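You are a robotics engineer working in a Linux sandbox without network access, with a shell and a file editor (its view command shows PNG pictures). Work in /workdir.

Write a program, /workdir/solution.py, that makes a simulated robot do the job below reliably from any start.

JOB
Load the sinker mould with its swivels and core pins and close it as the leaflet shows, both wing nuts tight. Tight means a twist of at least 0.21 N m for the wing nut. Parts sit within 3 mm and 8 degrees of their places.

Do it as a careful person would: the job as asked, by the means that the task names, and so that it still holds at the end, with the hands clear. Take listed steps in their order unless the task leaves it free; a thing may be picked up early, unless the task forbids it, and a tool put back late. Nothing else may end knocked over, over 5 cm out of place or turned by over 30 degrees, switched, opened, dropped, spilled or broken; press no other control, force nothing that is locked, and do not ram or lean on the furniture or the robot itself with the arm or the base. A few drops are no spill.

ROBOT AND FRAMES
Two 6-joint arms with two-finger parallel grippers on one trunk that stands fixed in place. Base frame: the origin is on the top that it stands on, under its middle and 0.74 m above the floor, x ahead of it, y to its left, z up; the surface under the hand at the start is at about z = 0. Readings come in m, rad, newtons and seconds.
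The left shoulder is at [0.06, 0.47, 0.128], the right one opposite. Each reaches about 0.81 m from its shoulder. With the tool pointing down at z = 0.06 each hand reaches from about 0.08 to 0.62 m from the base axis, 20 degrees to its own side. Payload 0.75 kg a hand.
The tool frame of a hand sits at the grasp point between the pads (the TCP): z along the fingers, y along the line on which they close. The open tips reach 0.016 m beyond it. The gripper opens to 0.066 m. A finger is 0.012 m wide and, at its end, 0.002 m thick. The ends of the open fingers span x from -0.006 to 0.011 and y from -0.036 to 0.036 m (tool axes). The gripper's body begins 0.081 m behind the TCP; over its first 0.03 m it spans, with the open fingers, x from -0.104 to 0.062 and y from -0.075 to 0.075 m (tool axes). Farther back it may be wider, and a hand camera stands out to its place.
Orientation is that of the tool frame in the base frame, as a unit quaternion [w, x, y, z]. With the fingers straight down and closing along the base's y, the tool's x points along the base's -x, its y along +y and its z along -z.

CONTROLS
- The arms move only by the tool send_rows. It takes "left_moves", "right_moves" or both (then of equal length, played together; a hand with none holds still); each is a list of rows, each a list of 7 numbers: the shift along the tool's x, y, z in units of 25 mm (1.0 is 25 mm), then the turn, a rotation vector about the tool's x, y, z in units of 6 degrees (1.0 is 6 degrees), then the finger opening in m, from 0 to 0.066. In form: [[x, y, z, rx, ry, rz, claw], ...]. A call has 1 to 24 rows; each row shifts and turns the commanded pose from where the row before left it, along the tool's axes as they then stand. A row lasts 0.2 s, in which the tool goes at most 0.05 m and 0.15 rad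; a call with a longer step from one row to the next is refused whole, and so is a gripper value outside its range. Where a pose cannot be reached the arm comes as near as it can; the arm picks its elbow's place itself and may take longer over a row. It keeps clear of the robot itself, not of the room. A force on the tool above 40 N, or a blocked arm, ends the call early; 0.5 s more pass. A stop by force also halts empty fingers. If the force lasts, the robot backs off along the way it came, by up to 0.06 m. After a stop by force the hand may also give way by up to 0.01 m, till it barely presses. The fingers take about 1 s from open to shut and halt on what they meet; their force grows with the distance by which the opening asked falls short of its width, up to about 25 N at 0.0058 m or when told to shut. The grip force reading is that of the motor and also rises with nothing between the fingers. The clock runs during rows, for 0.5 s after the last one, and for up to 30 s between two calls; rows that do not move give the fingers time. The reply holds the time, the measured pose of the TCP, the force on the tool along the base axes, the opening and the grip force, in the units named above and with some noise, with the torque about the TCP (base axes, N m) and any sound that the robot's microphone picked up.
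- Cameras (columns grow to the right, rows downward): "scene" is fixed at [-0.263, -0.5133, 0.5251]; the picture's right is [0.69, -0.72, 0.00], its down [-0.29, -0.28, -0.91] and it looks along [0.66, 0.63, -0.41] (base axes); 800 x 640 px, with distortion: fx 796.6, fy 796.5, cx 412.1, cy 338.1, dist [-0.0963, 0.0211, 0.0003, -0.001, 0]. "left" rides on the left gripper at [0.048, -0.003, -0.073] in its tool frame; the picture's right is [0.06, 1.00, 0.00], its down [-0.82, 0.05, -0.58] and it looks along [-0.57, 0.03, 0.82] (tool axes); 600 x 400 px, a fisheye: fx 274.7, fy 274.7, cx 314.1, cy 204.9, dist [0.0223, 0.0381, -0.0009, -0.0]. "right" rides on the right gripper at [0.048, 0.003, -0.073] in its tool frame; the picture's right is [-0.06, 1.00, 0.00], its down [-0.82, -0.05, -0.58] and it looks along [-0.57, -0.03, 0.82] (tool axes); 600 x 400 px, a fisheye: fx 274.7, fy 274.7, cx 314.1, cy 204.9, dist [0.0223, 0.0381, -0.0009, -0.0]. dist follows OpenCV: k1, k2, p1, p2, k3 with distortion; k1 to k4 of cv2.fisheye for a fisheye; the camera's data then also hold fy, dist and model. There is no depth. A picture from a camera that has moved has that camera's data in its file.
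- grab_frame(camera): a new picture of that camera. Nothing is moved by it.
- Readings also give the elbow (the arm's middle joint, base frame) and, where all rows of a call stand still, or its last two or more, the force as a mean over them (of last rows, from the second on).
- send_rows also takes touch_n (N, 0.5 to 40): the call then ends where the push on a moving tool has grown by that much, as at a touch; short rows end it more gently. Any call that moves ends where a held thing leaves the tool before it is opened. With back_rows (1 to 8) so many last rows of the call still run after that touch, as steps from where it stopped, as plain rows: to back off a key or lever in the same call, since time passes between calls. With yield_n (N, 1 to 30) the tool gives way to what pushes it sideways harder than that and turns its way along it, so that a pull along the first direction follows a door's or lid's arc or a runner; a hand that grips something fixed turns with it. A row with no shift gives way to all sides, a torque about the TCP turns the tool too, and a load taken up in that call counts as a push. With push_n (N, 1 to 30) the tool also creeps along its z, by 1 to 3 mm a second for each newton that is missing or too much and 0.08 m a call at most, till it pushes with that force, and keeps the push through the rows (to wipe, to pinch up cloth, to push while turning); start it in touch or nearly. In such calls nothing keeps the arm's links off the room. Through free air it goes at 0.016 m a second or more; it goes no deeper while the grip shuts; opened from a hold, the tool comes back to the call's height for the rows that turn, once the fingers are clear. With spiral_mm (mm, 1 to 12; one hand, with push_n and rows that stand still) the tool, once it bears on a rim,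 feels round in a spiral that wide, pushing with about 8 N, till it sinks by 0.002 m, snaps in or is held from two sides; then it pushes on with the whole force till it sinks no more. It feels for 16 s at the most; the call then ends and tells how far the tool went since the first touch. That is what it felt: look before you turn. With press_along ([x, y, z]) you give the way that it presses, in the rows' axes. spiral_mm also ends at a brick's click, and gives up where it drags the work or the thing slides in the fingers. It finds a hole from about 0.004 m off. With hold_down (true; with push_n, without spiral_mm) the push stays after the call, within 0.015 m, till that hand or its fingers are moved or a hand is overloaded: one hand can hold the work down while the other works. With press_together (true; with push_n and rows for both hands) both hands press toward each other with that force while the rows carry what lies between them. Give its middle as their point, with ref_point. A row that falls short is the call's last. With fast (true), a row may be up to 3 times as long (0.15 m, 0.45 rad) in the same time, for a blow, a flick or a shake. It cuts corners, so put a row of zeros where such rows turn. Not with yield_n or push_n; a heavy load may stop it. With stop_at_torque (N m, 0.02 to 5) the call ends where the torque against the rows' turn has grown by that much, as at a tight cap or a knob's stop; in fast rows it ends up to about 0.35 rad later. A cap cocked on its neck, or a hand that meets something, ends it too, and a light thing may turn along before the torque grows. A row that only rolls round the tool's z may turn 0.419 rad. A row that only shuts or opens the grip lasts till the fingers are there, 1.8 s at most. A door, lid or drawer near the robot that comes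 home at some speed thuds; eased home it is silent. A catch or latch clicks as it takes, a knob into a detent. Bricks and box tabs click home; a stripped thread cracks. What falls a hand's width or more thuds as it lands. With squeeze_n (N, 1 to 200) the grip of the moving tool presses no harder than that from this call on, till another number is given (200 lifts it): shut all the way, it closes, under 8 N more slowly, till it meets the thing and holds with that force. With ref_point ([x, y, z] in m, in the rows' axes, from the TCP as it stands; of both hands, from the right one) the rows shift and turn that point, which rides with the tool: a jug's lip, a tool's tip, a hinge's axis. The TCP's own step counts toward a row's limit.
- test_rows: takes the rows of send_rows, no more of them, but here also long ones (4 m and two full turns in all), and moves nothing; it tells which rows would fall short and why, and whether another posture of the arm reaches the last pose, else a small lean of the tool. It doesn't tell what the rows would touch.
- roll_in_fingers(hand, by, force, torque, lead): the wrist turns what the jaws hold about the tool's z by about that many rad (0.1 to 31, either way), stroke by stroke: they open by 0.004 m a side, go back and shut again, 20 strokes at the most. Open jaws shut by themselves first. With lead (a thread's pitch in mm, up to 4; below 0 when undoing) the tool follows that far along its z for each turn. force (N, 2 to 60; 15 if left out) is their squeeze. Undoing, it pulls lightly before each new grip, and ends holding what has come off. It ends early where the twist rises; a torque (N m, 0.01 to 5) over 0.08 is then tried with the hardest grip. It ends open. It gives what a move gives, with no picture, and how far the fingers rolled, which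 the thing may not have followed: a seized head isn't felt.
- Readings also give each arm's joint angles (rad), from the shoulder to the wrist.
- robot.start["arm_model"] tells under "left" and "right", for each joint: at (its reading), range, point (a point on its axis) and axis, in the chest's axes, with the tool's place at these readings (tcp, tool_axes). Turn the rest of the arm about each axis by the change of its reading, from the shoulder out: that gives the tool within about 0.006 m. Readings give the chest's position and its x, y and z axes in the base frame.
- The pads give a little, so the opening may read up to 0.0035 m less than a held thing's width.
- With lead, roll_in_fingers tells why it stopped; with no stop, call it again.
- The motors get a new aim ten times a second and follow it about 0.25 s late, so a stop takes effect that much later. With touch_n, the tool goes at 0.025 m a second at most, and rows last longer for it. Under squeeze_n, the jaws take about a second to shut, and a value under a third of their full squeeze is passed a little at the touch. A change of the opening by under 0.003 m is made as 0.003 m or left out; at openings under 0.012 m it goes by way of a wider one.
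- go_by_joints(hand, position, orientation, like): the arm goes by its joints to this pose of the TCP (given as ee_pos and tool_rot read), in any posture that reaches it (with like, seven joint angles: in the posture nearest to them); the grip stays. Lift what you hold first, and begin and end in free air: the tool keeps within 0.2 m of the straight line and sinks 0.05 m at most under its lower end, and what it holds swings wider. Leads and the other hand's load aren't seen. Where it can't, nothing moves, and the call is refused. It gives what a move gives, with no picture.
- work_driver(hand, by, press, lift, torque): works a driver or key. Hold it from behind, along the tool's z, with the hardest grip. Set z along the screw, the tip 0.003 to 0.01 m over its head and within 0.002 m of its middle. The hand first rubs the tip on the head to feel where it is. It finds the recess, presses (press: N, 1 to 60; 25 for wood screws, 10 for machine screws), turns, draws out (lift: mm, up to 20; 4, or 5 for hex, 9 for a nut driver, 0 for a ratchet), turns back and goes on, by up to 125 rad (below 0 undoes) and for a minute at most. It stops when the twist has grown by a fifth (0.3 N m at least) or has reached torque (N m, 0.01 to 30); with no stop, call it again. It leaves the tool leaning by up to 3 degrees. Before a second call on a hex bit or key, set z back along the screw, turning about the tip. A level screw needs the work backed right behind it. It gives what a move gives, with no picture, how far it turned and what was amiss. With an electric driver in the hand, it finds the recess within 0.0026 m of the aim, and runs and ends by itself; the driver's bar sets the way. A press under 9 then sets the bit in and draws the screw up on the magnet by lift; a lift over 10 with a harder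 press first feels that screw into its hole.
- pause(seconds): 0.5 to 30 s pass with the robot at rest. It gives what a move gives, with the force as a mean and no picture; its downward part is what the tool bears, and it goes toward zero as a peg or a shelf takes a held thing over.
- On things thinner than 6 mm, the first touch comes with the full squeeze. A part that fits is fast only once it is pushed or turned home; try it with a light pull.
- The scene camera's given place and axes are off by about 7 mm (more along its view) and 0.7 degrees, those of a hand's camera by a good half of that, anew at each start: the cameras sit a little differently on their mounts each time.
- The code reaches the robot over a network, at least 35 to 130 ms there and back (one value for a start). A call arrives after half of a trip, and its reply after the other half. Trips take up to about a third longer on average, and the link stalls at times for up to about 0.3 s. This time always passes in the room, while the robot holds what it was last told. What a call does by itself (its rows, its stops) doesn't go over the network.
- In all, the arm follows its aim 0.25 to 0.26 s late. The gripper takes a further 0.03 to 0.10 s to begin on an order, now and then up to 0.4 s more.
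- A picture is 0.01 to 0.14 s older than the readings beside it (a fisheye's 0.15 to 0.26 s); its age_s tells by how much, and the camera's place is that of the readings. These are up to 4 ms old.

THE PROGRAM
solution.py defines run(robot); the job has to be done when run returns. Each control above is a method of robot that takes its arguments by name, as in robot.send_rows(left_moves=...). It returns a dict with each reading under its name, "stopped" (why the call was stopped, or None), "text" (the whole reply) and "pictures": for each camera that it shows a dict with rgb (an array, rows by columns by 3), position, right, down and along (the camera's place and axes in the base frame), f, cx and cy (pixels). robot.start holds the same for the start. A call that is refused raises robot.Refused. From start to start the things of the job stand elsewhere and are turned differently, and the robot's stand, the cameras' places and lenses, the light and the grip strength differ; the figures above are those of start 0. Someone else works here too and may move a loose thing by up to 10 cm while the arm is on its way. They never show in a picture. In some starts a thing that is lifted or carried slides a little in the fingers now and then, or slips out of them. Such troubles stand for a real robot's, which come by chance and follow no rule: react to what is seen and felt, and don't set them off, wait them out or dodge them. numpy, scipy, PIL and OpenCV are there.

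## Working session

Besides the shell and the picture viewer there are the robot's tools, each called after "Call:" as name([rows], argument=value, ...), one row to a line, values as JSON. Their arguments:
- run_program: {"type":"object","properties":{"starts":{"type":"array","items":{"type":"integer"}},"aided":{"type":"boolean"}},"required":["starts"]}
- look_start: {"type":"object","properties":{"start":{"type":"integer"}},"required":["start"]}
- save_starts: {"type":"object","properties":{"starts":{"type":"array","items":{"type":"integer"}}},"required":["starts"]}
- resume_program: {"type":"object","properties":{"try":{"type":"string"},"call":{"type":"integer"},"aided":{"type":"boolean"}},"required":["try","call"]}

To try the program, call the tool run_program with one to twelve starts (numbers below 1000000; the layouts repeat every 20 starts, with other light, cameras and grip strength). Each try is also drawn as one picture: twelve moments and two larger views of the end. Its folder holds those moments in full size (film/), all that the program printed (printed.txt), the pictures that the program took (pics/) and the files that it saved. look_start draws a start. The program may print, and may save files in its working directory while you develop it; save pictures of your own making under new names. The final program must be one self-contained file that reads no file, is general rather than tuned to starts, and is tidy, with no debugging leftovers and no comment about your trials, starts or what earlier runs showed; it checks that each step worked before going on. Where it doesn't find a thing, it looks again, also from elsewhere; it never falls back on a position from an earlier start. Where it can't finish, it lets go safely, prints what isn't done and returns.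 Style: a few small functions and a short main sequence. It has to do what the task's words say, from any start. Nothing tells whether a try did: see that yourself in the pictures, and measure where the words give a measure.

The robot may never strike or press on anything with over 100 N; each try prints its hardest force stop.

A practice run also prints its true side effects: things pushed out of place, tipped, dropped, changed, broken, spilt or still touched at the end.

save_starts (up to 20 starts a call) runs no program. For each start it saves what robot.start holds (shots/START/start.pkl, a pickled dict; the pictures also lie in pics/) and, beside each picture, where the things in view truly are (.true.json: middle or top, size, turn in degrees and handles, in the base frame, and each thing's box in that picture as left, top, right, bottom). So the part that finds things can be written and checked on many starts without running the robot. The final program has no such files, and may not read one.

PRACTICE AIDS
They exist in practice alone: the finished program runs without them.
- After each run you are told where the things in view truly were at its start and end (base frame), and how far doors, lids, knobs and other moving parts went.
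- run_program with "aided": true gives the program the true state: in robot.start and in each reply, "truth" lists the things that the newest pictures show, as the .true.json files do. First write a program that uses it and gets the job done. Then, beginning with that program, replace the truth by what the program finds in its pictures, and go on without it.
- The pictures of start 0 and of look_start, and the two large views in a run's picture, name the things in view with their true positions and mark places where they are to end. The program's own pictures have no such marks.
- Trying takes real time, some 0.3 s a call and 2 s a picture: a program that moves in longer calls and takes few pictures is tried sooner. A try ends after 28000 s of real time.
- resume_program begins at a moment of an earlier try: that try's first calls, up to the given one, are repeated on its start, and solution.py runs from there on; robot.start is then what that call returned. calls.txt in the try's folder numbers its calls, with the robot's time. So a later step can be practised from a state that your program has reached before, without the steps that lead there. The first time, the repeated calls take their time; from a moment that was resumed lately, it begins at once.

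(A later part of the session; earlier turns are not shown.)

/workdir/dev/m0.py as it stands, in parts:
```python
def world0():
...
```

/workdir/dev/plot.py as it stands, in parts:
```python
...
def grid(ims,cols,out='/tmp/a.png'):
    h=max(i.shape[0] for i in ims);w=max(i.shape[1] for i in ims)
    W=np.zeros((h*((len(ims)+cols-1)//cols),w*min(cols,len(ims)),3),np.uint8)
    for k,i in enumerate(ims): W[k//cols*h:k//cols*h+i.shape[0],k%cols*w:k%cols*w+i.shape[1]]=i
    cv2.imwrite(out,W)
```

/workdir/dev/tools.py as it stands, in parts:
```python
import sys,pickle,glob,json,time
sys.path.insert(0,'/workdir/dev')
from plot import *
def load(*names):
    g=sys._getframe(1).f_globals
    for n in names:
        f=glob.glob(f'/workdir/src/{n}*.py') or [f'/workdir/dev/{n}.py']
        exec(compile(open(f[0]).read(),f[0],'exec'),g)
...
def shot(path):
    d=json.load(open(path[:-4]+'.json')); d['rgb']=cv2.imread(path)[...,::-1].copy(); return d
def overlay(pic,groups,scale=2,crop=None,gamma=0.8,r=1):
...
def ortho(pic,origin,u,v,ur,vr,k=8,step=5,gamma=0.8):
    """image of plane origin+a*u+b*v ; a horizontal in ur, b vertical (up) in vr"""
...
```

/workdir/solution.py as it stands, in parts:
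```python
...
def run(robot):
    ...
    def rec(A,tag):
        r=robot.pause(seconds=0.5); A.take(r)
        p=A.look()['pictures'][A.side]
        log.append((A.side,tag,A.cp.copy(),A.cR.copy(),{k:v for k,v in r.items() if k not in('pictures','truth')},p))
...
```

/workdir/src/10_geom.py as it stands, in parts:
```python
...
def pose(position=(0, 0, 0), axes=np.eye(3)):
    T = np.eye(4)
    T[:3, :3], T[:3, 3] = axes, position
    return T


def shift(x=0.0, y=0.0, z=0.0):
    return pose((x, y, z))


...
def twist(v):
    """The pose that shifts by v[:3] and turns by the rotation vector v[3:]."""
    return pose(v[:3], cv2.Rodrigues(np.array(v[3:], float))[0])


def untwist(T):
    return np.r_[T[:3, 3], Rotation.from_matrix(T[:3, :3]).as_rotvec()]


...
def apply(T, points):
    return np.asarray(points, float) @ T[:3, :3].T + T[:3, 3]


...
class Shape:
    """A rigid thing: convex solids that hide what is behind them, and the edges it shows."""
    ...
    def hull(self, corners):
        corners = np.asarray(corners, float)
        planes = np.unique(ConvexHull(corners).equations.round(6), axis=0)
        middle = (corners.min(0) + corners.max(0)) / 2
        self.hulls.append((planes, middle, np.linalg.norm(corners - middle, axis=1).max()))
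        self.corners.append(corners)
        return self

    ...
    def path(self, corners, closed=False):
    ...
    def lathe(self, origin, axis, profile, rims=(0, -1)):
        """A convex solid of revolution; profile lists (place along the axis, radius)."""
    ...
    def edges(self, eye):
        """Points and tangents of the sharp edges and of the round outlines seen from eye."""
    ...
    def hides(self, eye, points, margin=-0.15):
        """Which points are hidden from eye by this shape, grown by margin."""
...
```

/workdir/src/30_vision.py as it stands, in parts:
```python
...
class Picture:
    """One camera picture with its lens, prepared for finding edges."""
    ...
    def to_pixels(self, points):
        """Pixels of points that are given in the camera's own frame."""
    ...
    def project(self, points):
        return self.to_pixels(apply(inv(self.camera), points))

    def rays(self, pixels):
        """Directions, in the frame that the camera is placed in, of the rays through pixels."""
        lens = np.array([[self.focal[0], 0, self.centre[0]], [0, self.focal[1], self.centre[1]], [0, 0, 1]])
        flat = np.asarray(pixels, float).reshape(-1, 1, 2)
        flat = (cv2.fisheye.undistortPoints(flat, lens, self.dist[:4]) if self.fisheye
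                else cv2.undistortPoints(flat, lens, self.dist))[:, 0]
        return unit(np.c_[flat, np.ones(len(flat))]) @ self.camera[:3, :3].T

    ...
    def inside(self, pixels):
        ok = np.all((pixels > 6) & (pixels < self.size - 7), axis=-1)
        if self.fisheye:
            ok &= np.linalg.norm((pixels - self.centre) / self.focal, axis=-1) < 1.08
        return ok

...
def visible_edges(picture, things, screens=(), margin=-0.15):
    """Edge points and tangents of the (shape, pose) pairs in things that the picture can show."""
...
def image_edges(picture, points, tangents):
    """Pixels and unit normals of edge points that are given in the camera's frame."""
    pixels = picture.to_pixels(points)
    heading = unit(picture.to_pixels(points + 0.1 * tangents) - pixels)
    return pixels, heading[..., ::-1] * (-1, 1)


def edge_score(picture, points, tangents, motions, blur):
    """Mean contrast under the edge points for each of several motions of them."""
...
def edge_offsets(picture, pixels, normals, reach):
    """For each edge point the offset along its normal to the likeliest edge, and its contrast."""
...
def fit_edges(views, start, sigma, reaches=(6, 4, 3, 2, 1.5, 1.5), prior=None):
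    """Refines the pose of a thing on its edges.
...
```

View /tmp/a.png

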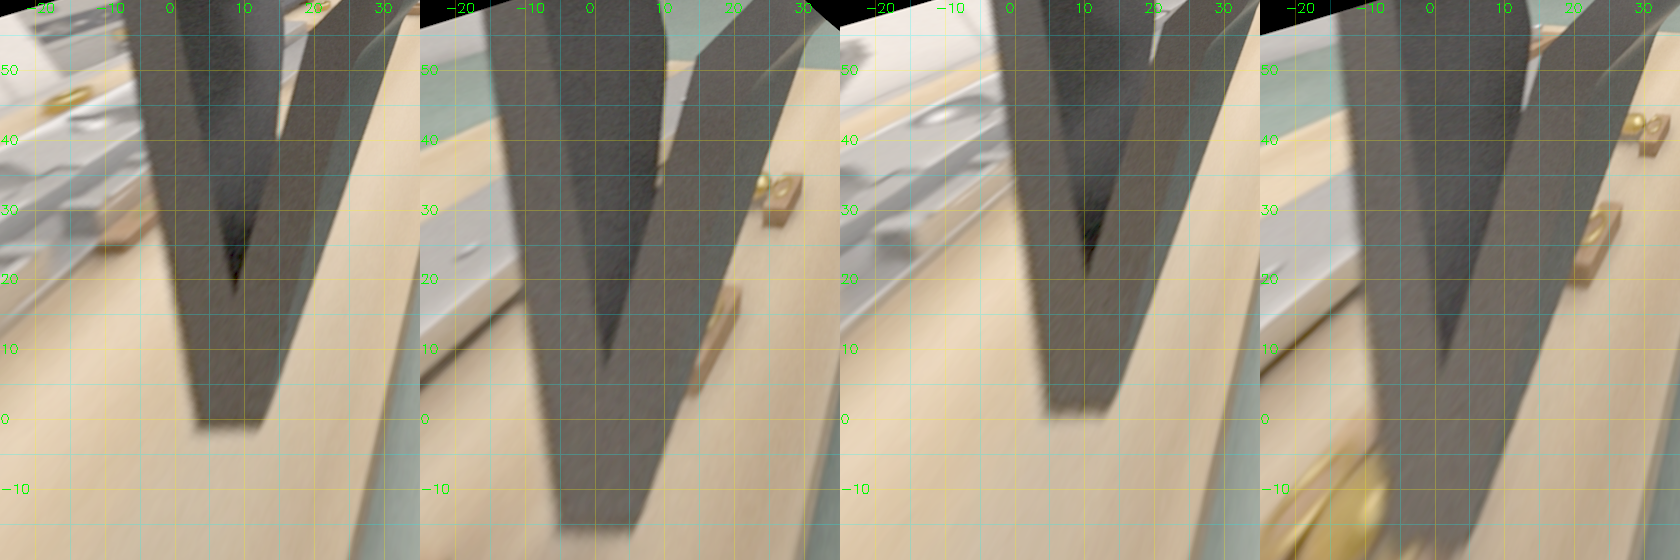

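```bash
cd /workdir; cat > dev/ba.py <<'E'
def toolcam(side):
    s=1 if side=='left' else -1
    return pose((48,-3*s,-73.5),Rotation.from_matrix(np.array([[.0605*s,.9982,0],[-.8163,.0495*s,-.5756],[-.5746,.0348*s,.8177]]).T).as_matrix())
def flat_edges(things,eye):
    P=[];T_=[]
    for s,T in things:
        p,t=s.edges(apply(inv(T),eye)); P.append(apply(T,p)); T_.append(t@T[:3,:3].T)
    return np.vstack(P),np.vstack(T_)
def bundle(build,par,free,views,reach,groups=None,psig=3.,lens=False,csig=(30,30,30,20,20,20),verbose=True):
    """build(par)->fn(view)->things ; views: dicts with pic, screens; groups: view-> camera id"""
    from scipy.spatial import cKDTree
    base=build(par); alt=[build({**par,k:par[k]+0.02}) for k in free]
    ids=groups or list(range(len(views))); nC=max(ids)+1; n=len(free)+(3 if lens else 0)
    H=np.zeros((n+6*nC,)*2); g=np.zeros(n+6*nC); rs=[]
    for v,ci in zip(views,ids):
        pic=v['pic']; eye=pic.camera[:3,3]; th=base(v)
        P,T_=visible_edges(pic,th,v.get('screens',()),1.5)
        if len(P)<5: continue
        A,_=flat_edges(th,eye); idx=cKDTree(A).query(P)[1]
        C=inv(pic.camera); loc=apply(C,P); px,nr=image_edges(pic,loc,T_@C[:3,:3].T)
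        off,st=edge_offsets(pic,px,nr,reach); w=st*np.clip(1-(off/(1.2*reach))**2,0,1)**2
        sl=np.stack([((pic.to_pixels(loc+0.01*a)-px)*nr).sum(1)/0.01 for a in np.eye(3)],1)
        Jc=-np.c_[sl,np.cross(loc,sl)]; slw=sl@C[:3,:3]; Jp=[]
        for b in alt:
            B,_=flat_edges(b(v),eye)
            d=(B[idx]-P) if len(B)==len(A) else B[cKDTree(B).query(P)[1]]-P
            d[np.linalg.norm(d,axis=1)>0.15]=0
            Jp.append((d*slw).sum(1)/0.02)
        if lens: Jp+=[((px-pic.centre)*nr).sum(1)/pic.focal[0],nr[:,0],nr[:,1]]
        J=np.c_[np.array(Jp).reshape(n,len(P)).T,Jc]; ii=np.r_[np.arange(n),n+6*ci+np.arange(6)]
        H[np.ix_(ii,ii)]+=(J.T*w)@J; g[ii]+=(J.T*w)@off; rs.append(np.sqrt((w*off**2).sum()/w.sum())); v['share']=((st>.2)&(abs(off)<1.2)).mean(); v['res']=(P,off,st,nr,px)
    H[np.arange(n),np.arange(n)]+=1/psig**2
    S=1/np.r_[csig[:3],np.radians(csig[3:])]**2
    for ci in range(nC):
        v=views[ids.index(ci)]; ii=n+6*ci+np.arange(6); H[ii,ii]+=S
        if 'prior' in v: g[ii]+=S*untwist(inv(v['pic'].camera)@v['prior'])
    x=np.linalg.solve(H,g); sd=np.sqrt(np.diag(np.linalg.inv(H)))[:n]
    for k,d in zip(free,x): par[k]+=d
    for v,ci in zip(views,ids):
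        v['pic'].camera=v['pic'].camera@twist(x[n+6*ci:n+6*ci+6])
        if lens: v['pic'].focal=v['pic'].focal+x[n-3]; v['pic'].centre=v['pic'].centre+x[n-2:n]
    if verbose: print('reach',reach,'rms %.2f'%np.mean(rs),'share %.2f'%np.mean([v.get('share',0) for v in views]),(views[0]['pic'].focal,views[0]['pic'].centre) if lens else '')
    return dict(zip(free,sd))
def showpar(par,sd): print(' '.join('%s=%.2f(%.2f)'%(k,par[k],s) for k,s in sd.items()))
E
cat > /tmp/f.py <<'E'
import sys; sys.path.insert(0,'/workdir/dev')
from tools import *
load('10','30','ba')
par=dict(xa=8.8,xb=-.8,zt=8.7,y0=0,xf=-7,yf=0,xo=15,yo=26,to=1,xo0=8.8)
def build(p):
    F={}
    for s in (-1,1):
        f=Shape(); z=p['zt']
        f.path([(p['xa'],s*p['y0'],z),(p['xb'],s*p['y0'],z),(p['xf'],s*p['yf'],z-55)])
        f.path([(p['xo0'],s*p['to'],z),(p['xo'],s*p['yo'],z-43)]); F[s]=f
    return lambda v:[(F[s],shift(y=s*v['w']/2)) for s in (-1,1)]
views=[];groups=[];names=[]
for st in (0,13,14):
    log,tr=pickle.load(open(f'runs/007_start{st}/log.pkl','rb'))
    for side in ('left','right'):
        for l in log:
            if l[1]=='finger' and l[0]==side and l[4][side+'_opening']>0.005:
                p=Picture(l[5]); p.camera=toolcam(side); views.append(dict(pic=p,w=l[4][side+'_opening']*1e3,prior=p.camera,side=side)); groups.append(len(names))
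        names.append((st,side))
for st in range(20):
    if st in (0,13,14): continue
    d=pickle.load(open(f'shots/{st}/start.pkl','rb'))
    for side in ('left','right'):
        p=Picture(d['pictures'][side]); p.camera=toolcam(side); views.append(dict(pic=p,w=d[side+'_opening']*1e3,prior=p.camera,side=side)); groups.append(len(names)); names.append((st,side))
def init(par):
  for ci in range(len(names)):
    vs=[v for v,g in zip(views,groups) if g==ci]; v=vs[0]; pic=v['pic']; pic.camera=v['prior']
    P,T=visible_edges(pic,build(par)(v)); r=np.arange(-9,9.1,1.)
    M=[pic.camera@shift(a,b,c)@inv(pic.camera) for a in r for b in r for c in np.arange(-12,12.1,2)]
    sc=edge_score(pic,P,T,M,2.); m=M[sc.argmax()]
    for v in vs: v['pic'].camera=inv(m)@v['prior']
init(par)
cs=(3,3,4,.3,.3,.3)
for r in (6,4,3): bundle(build,par,['xf','xo','yo','yf'],views,r,groups,csig=cs)
for k in range(2):
  for r in (4,3,2,2,1.5,1.5): sd=bundle(build,par,[k for k in par if k!='xo0'],views,r,groups,csig=cs,verbose=False); par['xo0']=par['xa']
  showpar(par,sd)
  if k==0: init(par)
D=np.array([untwist(inv(views[groups.index(ci)]['prior'])@views[groups.index(ci)]['pic'].camera) for ci in range(len(names))]); D[:,3:]*=57.3
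print(D[:12]); print(D.mean(0),D.std(0),np.abs(D).max(0)); print(np.array([v['share'] for v in views]))
grid([overlay(v['pic'],[v['res'][0]],1.3,(0,130,600,400)) for v in [views[i] for i in (0,3,5,33,40,41)]],2)
E
python3 /tmp/f.py
```

```text
reach 6 rms 1.66 share 0.46 
reach 4 rms 0.67 share 0.85 
reach 3 rms 0.44 share 0.93 
xa=8.76(3.00) xb=-0.68(0.09) zt=14.84(0.56) y0=0.02(0.03) xf=-21.11(0.15) yf=5.73(0.04) xo=17.38(0.12) yo=20.92(0.20) to=1.96(0.23)
xa=8.71(3.00) xb=-0.73(0.09) zt=14.86(0.56) y0=0.02(0.03) xf=-21.16(0.15) yf=5.73(0.04) xo=17.32(0.12) yo=20.93(0.21) to=1.96(0.23)
[[  0.35  -3.74 -10.01   0.2    0.25   0.09]
 [ -1.76  -1.39  -0.24   0.26  -0.14  -0.21]
 [  3.69  -2.45   1.49  -0.22  -0.02   0.4 ]
 [ -2.21   2.1   -5.52  -0.12  -0.3   -0.33]
 [  2.02  -3.06   5.39   0.41   0.47   0.45]
 [ -2.98   2.1   -8.68  -0.28   0.17  -0.35]
 [  1.29  -4.28   1.38   0.18   0.28   0.37]
 [  3.52  -1.2   -5.67  -0.32  -0.04  -0.28]
 [ -0.25  -0.63  -0.93  -0.39   0.14  -0.03]
 [ -2.36  -1.03  -3.09   0.09   0.    -0.1 ]
 [ -1.44   1.75   2.35   0.03   0.02  -0.11]
 [  2.61  -2.6   -2.48  -0.11   0.04  -0.52]]
[ 0.67 -0.53 -0.66  0.    0.06  0.02] [2.43 2.14 4.37 0.19 0.19 0.26] [ 6.52  4.31 10.01  0.41  0.47  0.52]
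[1.   1.   1.   1.   1.   1.   0.98 0.98 0.97 0.95 0.99 0.99 0.97 0.98 0.98 1.   1.   1.   1.   1.   1.   1.   0.99 1.   1.   1.   1.   0.99 0.99 0.99 0.99 0.97 1.
 0.98 0.98 1.   1.   1.   0.99 0.98 0.99 0.99 0.99 1.   1.   0.99 1.   0.98 0.99 0.99 1.   0.99 0.99 1.   1.   0.99 1.   0.99 1.   0.99 0.98 0.98 0.98 0.99]
```

```bash
cd /workdir; sed -i "s/(p\['xo0'\],s/(p['xa'],s/; s/zt=8.7,y0=0,xf=-7,yf=0,xo=15,yo=26,to=1/zt=15,y0=0,xf=-21,yf=5.7,xo=17,yo=21,to=2/" /tmp/f.py; cat >> /tmp/f.py <<'E'
def finger(s):
    f=Shape(); m=np.array([1,s,1])
    f.hull(m*np.array([(8.7,0,15),(-.7,0,15),(8.7,2,15),(-.7,2,15),(-28,7.8,-60),(-28,32,-60),(23.7,7.8,-60),(23.7,35,-60)]))
    f.lathe((20,s*6,-44),s*Y,[(0,9),(32,9)],rims=())
    f.hull(m*np.array([(x,y,z) for x in (-25,28) for y in (6,45) for z in (-48,-80)]))
    return f
FF=[finger(-1),finger(1)]
ims=[]
for i in (0,2,4,5,14,19):
    v=views[i]; pic=v['pic']; U=np.mgrid[0:600:6,100:400:6].reshape(2,-1).T; eye=pic.camera[:3,3]; P=eye+pic.rays(U)*300
    h=np.zeros(len(U),bool)
    for f,s in zip(FF,(-1,1)): h|=f.hides(eye-(0,s*v['w']/2,0),P-(0,s*v['w']/2,0),0.5)
    ims.append(overlay(pic,[v['res'][0],U[h]],1.3,(0,130,600,400),gamma=.6))
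grid(ims,2)
E
python3 /tmp/f.py | head -22 | grep -v "^ \["
```

```text
reach 6 rms 1.13 share 0.66 
reach 4 rms 0.27 share 0.99 
reach 3 rms 0.27 share 0.99 
xa=7.82(0.51) xb=-1.60(0.51) zt=15.10(0.58) y0=0.02(0.03) xf=-22.02(0.51) yf=5.72(0.04) xo=16.46(0.51) yo=20.91(0.20) to=2.03(0.23)
xa=7.82(0.51) xb=-1.60(0.51) zt=15.10(0.58) y0=0.02(0.03) xf=-22.02(0.51) yf=5.73(0.04) xo=16.47(0.51) yo=20.91(0.20) to=2.03(0.23)
[[ 0.3  -3.18 -9.31  0.2   0.25  0.09]
[ 0.67  0.02  0.03 -0.01  0.06  0.01] [2.42 2.13 4.37 0.19 0.19 0.26] [6.46 4.46 9.41 0.41 0.47 0.52]
[1.   1.   1.   1.   1.   1.   0.98 0.98 0.96 0.95 0.99 0.99 0.98 0.98 0.98 1.   1.   1.   1.   1.   1.   1.   0.99 1.   1.   1.   1.   0.99 0.99 0.99 0.99 0.97 1.
 0.98 0.98 1.   1.   1.   0.99 0.98 0.99 1.   0.99 1.   1.   0.99 1.   0.98 0.99 0.99 1.   0.98 0.99 1.   1.   0.99 1.   0.99 1.   0.99 0.98 0.98 0.98 0.99]
```

View /tmp/a.png

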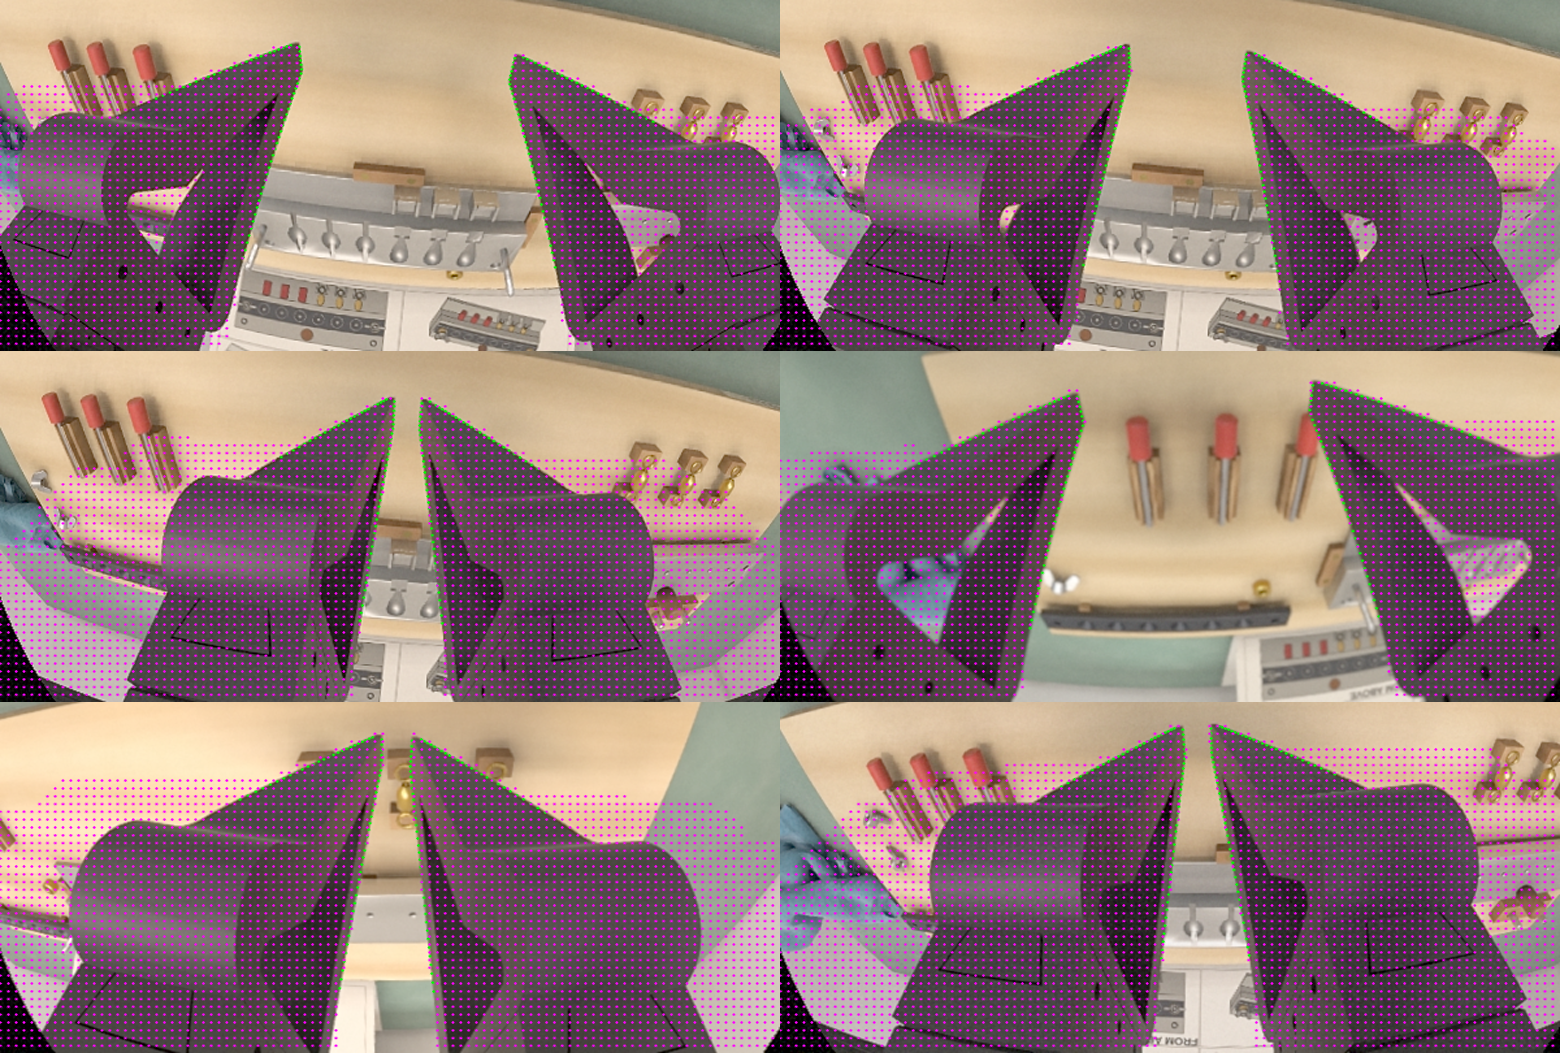

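```bash
cd /workdir; cat > dev/fing.py <<'E'
def make_finger(side):
    """One finger in the tool frame, at an opening of zero."""
    m = np.array([1, side, 1])
    s = Shape().path(m * [(7.8, 0, 15.1), (-1.6, 0, 15.1), (-22, 5.72, -39.9)])
    s.path(m * [(7.8, 2, 15.1), (16.47, 20.9, -27.9)])
    s.hull(m * [(7.8, 0, 15.1), (-1.6, 0, 15.1), (7.8, 2, 15.1), (-1.6, 2, 15.1),
                (-28, 7.4, -56), (-28, 33, -56), (18.7, 5.7, -40), (18.7, 26.2, -40)])
    s.hull(m * [(10 + 12 * np.cos(a), y, -48 + 12 * np.sin(a)) for a in np.arange(0, 6.2, 0.52) for y in (6.5, 33)])
    return s.hull(m * [(x, y, z) for x in (-30, 12) for y in (6.5, 42) for z in (-56, -80)])
FINGERS = {side: make_finger(side) for side in (-1, 1)}
def fingers_at(tool, opening):
    return [(FINGERS[side], tool @ shift(y=side * opening / 2)) for side in (-1, 1)]
def mount_of(shots,side):
    views=[]
    for sh_,w in shots:
        pic=Picture(sh_); pic.camera=toolcam(side); P,T=flat_edges(fingers_at(np.eye(4),w),np.zeros(3)); views.append((pic,P,T))
    pic,P,T=views[0]; r=np.arange(-9,9.1,1.)
    M=[pic.camera@shift(a,b,c)@inv(pic.camera) for a in r for b in r for c in np.arange(-14,14.1,2)]
    m=M[edge_score(pic,P,T,M,2.).argmax()]
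    T,share,_=fit_edges(views,m,(4,3,4,.25,.25,.25),prior=np.eye(4))
    return inv(T)@toolcam(side),share
def coarse(pic,things,screens,span=6,roll=4,k=4):
    P,T=visible_edges(pic,things,screens,4); i=np.random.default_rng(0).permutation(len(P))[:400]; C=pic.camera
    r=np.radians(np.arange(-span,span+.1,.6))
    V=np.array([(0,0,0,a,b,c) for a in r for b in r for c in np.radians(np.arange(-roll,roll+.1,2))])
    M=[C@twist(v)@inv(C) for v in V]; sc=edge_score(pic,P[i],T[i],M,2.5); best=(-1,None)
    for n in range(k):
        j=sc.argmax(); sc[np.linalg.norm(V-V[j],axis=1)<np.radians(2.1)]=0
        pic.camera=inv(M[j])@C
        for reaches in ((10,8,6,5),(4,3,2,1.5,1.5)):
            P2,T2=visible_edges(pic,things,screens_at(pic,screens,C),2); c=pic.camera
            F,share,_=fit_edges([(pic,apply(inv(c),P2),T2@c[:3,:3])],c,(10,10,10,5,5,5),reaches); pic.camera=c@inv(F)@c
        if share>best[0]: best=(share,pic.camera)
    pic.camera=best[1]; return best[0]
def screens_at(pic,screens,C): return [(s,pic.camera@inv(C)@T) for s,T in screens]
E
cat > /tmp/g.py <<'E'
import sys; sys.path.insert(0,'/workdir/dev')
from tools import *
load('10','30','ba','fing','m0')
W=world0(); out=[]
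def add(shot_,side,w,mount,yb,st,reading=None):
    pic=Picture(shot_); tool=shift(-360,-yb)@pic.told@inv(toolcam(side)); pic.camera=tool@mount
    s=coarse(pic,[(W,np.eye(4))],fingers_at(tool,w))
    out.append(dict(shot=shot_,side=side,w=w,mount=mount,yb=yb,st=st,camera=pic.camera,share=s,tool=tool,reading=reading))
for st,yb in ((14,10),(0,110),(13,-90)):
    log,tr=pickle.load(open(f'runs/007_start{st}/log.pkl','rb'))
    for side in ('left','right'):
        mount,sh=mount_of([(l[5],l[4][side+'_opening']*1e3) for l in log if l[1]=='finger' and l[0]==side][:5],side); n=len(out); t=time.time()
        for l in log:
            if l[1]=='view' and l[0]==side: add(l[5],side,l[4][side+'_opening']*1e3,mount,yb,st,l[2:5])
        if st==14:
            for f in sorted(glob.glob(f'runs/004_start14/pics/0[3-9]*{side}.png')): add(shot(f),side,65.9,mount,yb,st); out[-1]['file']=f
        D=np.array([untwist(o['camera']@inv(mount)@inv(o['tool'])) for o in out[n:]]); Dp=np.array([(o['camera']@inv(mount))[:3,3]-o['tool'][:3,3] for o in out[n:]])
        print(st,side,sh,'t',(time.time()-t)/(len(out)-n),np.array([o['share'] for o in out[n:]]));print('   ',np.median(Dp,0),Dp.std(0),np.degrees(np.median(D[:,3:],0)),np.degrees(D[:,3:].std(0)))
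pickle.dump(out,open('dev/views.pkl','wb'))
E
python3 /tmp/g.py
```

```text
14 left 0.9984126984126984 t 0.43749855813525973 [0.65 0.67 0.82 0.68 0.68 0.83 0.65 0.75 0.73 0.73 0.67 0.57 0.66 0.64 0.76 0.79 0.78 0.65 0.72 0.63 0.74 0.7  0.77 0.62 0.67 0.67 0.7  0.72 0.6  0.67 0.67 0.82 0.84
 0.74 0.66 0.74 0.69 0.62 0.69 0.76 0.55 0.63]
    [ 0.62  1.32 -0.59] [1.3  1.86 2.02] [ 1.11  0.92 -2.08] [0.59 0.8  0.38]
14 right 0.9936507936507937 t 0.4618070300032453 [0.72 0.7  0.75 0.68 0.76 0.82 0.87 0.89 0.83 0.8  0.81 0.71 0.64 0.77 0.68 0.78 0.77 0.79 0.67 0.8  0.89 0.78 0.71 0.71 0.78 0.84 0.71 0.77 0.71 0.8  0.74 0.82 0.66
 0.79 0.76 0.7  0.71 0.65 0.77 0.72 0.83]
    [-3.6   5.96  0.33] [2.35 2.13 1.61] [ 2.37 -1.13 -2.  ] [0.77 0.86 0.52]
0 left 1.0 t 0.46867532589856314 [0.65 0.69 0.77 0.72 0.8  0.82 0.77 0.72 0.7  0.74 0.75 0.85 0.67 0.75 0.77 0.71 0.71 0.78 0.87 0.7  0.72 0.67 0.66 0.86 0.81 0.72 0.74 0.75 0.79 0.77 0.79 0.8  0.66
 0.79]
    [-2.45 -2.31  2.24] [2.38 2.01 1.7 ] [-3.43 -0.29  1.86] [0.42 1.08 0.32]
0 right 0.9761904761904762 t 0.4544018577126896 [0.73 0.64 0.7  0.75 0.68 0.67 0.68 0.68 0.8  0.86 0.7  0.76 0.8  0.68 0.77 0.59 0.68 0.74 0.78 0.74 0.66 0.79 0.84 0.65 0.72 0.75 0.77 0.58 0.79 0.71 0.79 0.71 0.78
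 0.67]
    [-5.28  4.48  0.46] [1.84 1.93 1.97] [ 2.17 -0.84  2.38] [0.74 0.88 0.67]
13 left 0.9841269841269841 t 0.4555111282012042 [0.75 0.79 0.72 0.74 0.63 0.79 0.61 0.79 0.79 0.66 0.62 0.67 0.86 0.71 0.8  0.63 0.76 0.78 0.82 0.78 0.71 0.69 0.66 0.84 0.67 0.45 0.69 0.78 0.65 0.71 0.77 0.75 0.8
 0.76]
    [-0.86 -4.19 -0.3 ] [1.68 1.37 1.66] [ 0.14 -1.72 -3.73] [0.69 0.76 0.27]
13 right 1.0 t 0.4532521261888392 [0.75 0.92 0.73 0.87 0.76 0.81 0.78 0.73 0.8  0.85 0.82 0.7  0.79 0.72 0.79 0.79 0.74 0.86 0.84 0.7  0.74 0.69 0.71 0.72 0.73 0.83 0.84 0.73 0.75 0.82 0.78 0.73 0.78
 0.81]
    [-0.22  0.89 -1.31] [1.61 2.33 1.46] [-1.53 -1.62  0.55] [0.81 0.72 0.37]
```

```bash
cd /workdir
cat >> dev/tools.py <<'E'
def getviews(g,f='/workdir/dev/views.pkl'):
    V=pickle.load(open(f,'rb'))
    for v in V:
        v['pic']=g['Picture'](v['shot']); v['pic'].camera=v['camera']
    return V
def best_views(g,V,point,normal,n=3,half=20,u=None,v=None):
    sc=[]
    u_,v_=g['across'](np.array(normal,float))
    for w in V:
        pic=w['pic']; eye=pic.camera[:3,3]; P=np.array(point)+np.array([(a*u_+b*v_)*half for a in np.linspace(-1,1,5) for b in np.linspace(-1,1,5)])
        ok=pic.inside(pic.project(P))
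        for s,T in g['fingers_at'](pic.camera@g['inv'](w['mount']),w['w']): ok&=~s.hides(g['apply'](g['inv'](T),eye),g['apply'](g['inv'](T),P),0)
        d=eye-point; sc.append(ok.mean()**3*max(0,g['unit'](d)@normal)**2/np.linalg.norm(d))
    return [V[i] for i in np.argsort(sc)[::-1][:n]]
E
cat > /tmp/g.py <<'E'
import sys; sys.path.insert(0,'/workdir/dev')
from tools import *
load('10','30','ba','fing','m0'); G=globals(); V=getviews(G)
ims=[]
for c in ((40,80,34),(40,-80,34)):
    for v in best_views(G,V,c,Z,2,35): ims.append(ortho(v['pic'],(0,0,34),Y,X,(c[1]+50,c[1]-50),(-20,90),k=7)); print(v['pic'].camera[:3,3])
grid(ims,2)
E
python3 /tmp/g.py
```

```text
[-15.25 104.73 158.54]
[  0.5   99.76 174.28]
[  29.35 -108.13  197.18]
[-30.35 -42.58 176.89]
```

View /tmp/a.png

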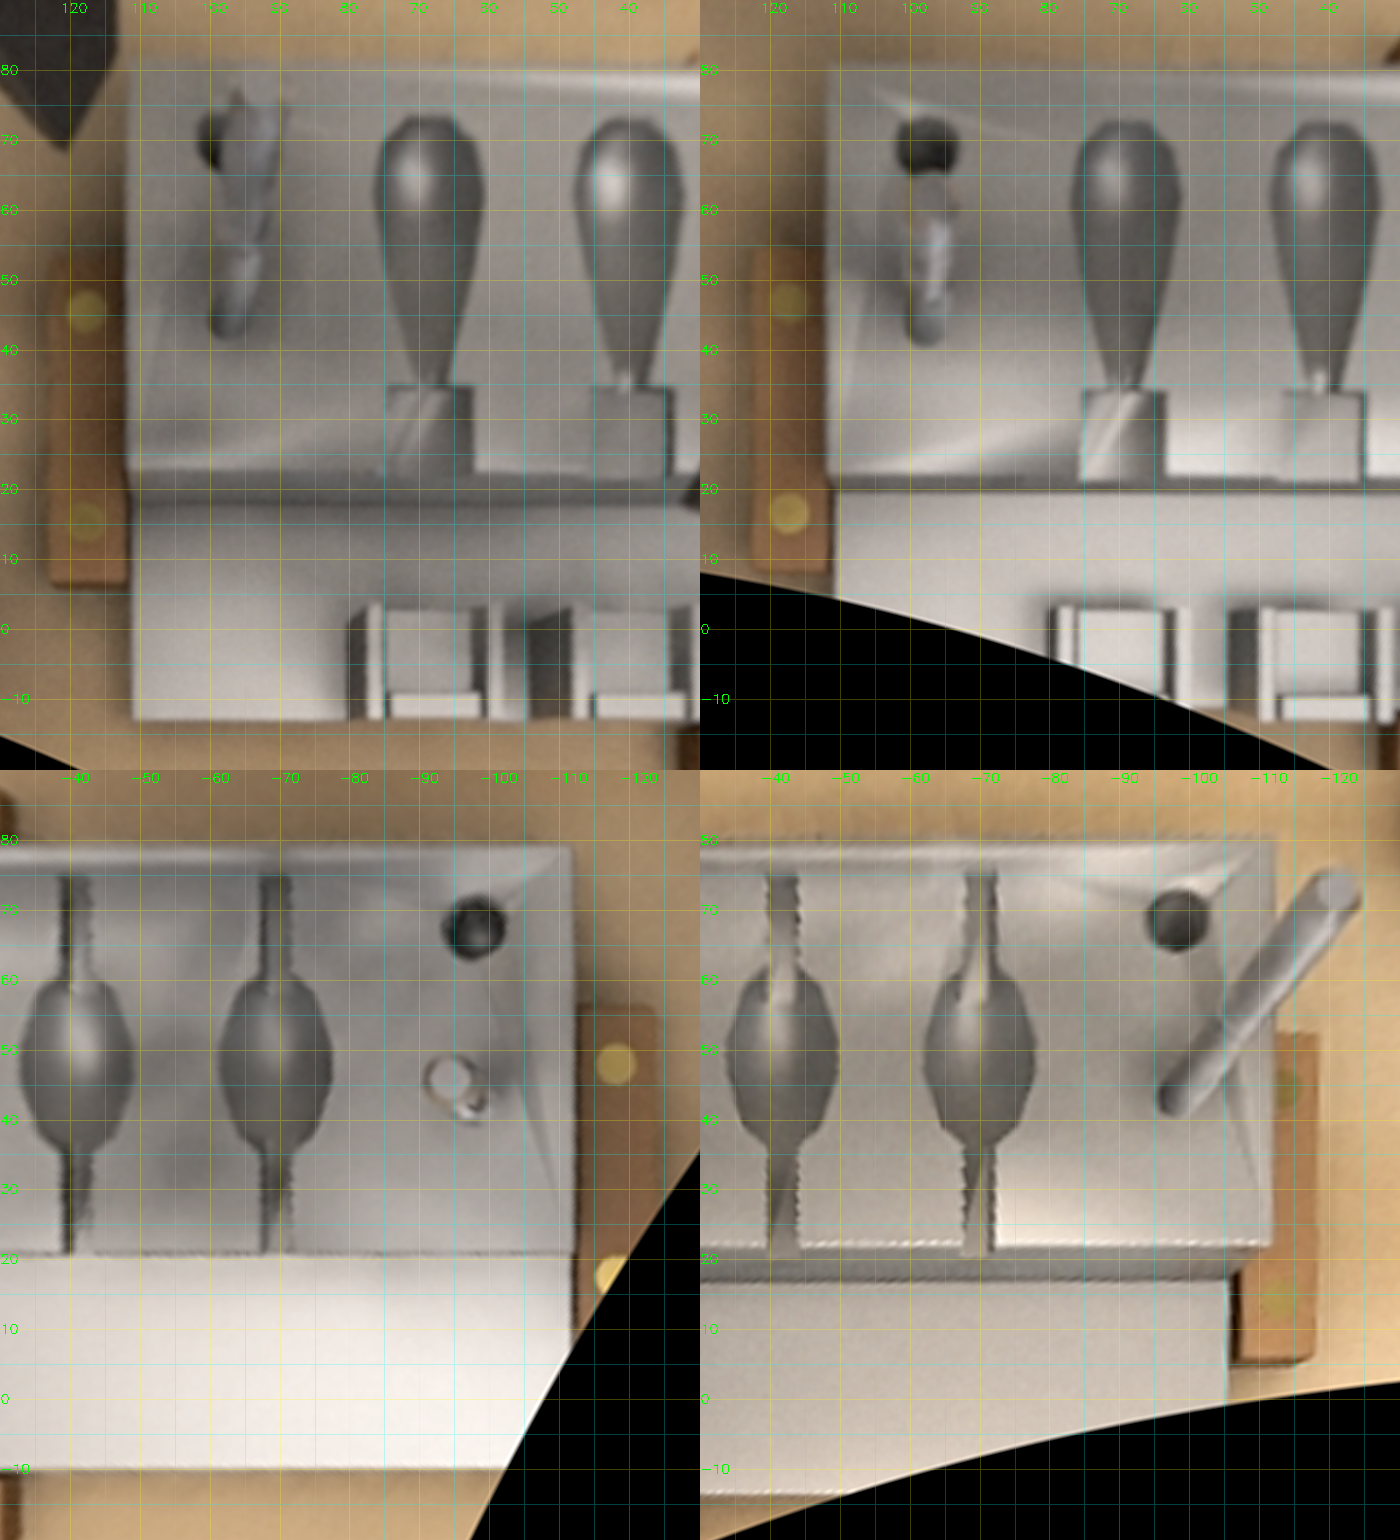

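```bash
cd /workdir; cat > /tmp/g.py <<'E'
import sys; sys.path.insert(0,'/workdir/dev')
from tools import *
load('10','30','ba','fing','m0'); G=globals(); V=getviews(G)
ims=[]
for c,z in (((-10,0),26),((80,0),26),((-85,210),29),((-71,-210),31),((85,310),30),((10,330),42),((10,255),42),((95,-180),34),((95,-300),34)):
    for v in best_views(G,V,(*c,z),Z,1,25): ims.append(ortho(v['pic'],(0,0,z),Y,X,(c[1]+45,c[1]-45),(c[0]-42,c[0]+42),k=6)); print(v['pic'].camera[:3,3])
grid(ims,3)
E
python3 /tmp/g.py
```

```text
[-65.43  17.47 169.92]
[  3.96  44.52 175.26]
[-138.1   212.19  131.55]
[-107.88 -196.44  158.9 ]
[ 48.65 318.96 157.68]
[-49.46 311.48 151.07]
[ 37.12 279.88 185.8 ]
[  56.18 -177.34  204.47]
[  30.63 -297.6   141.02]
```

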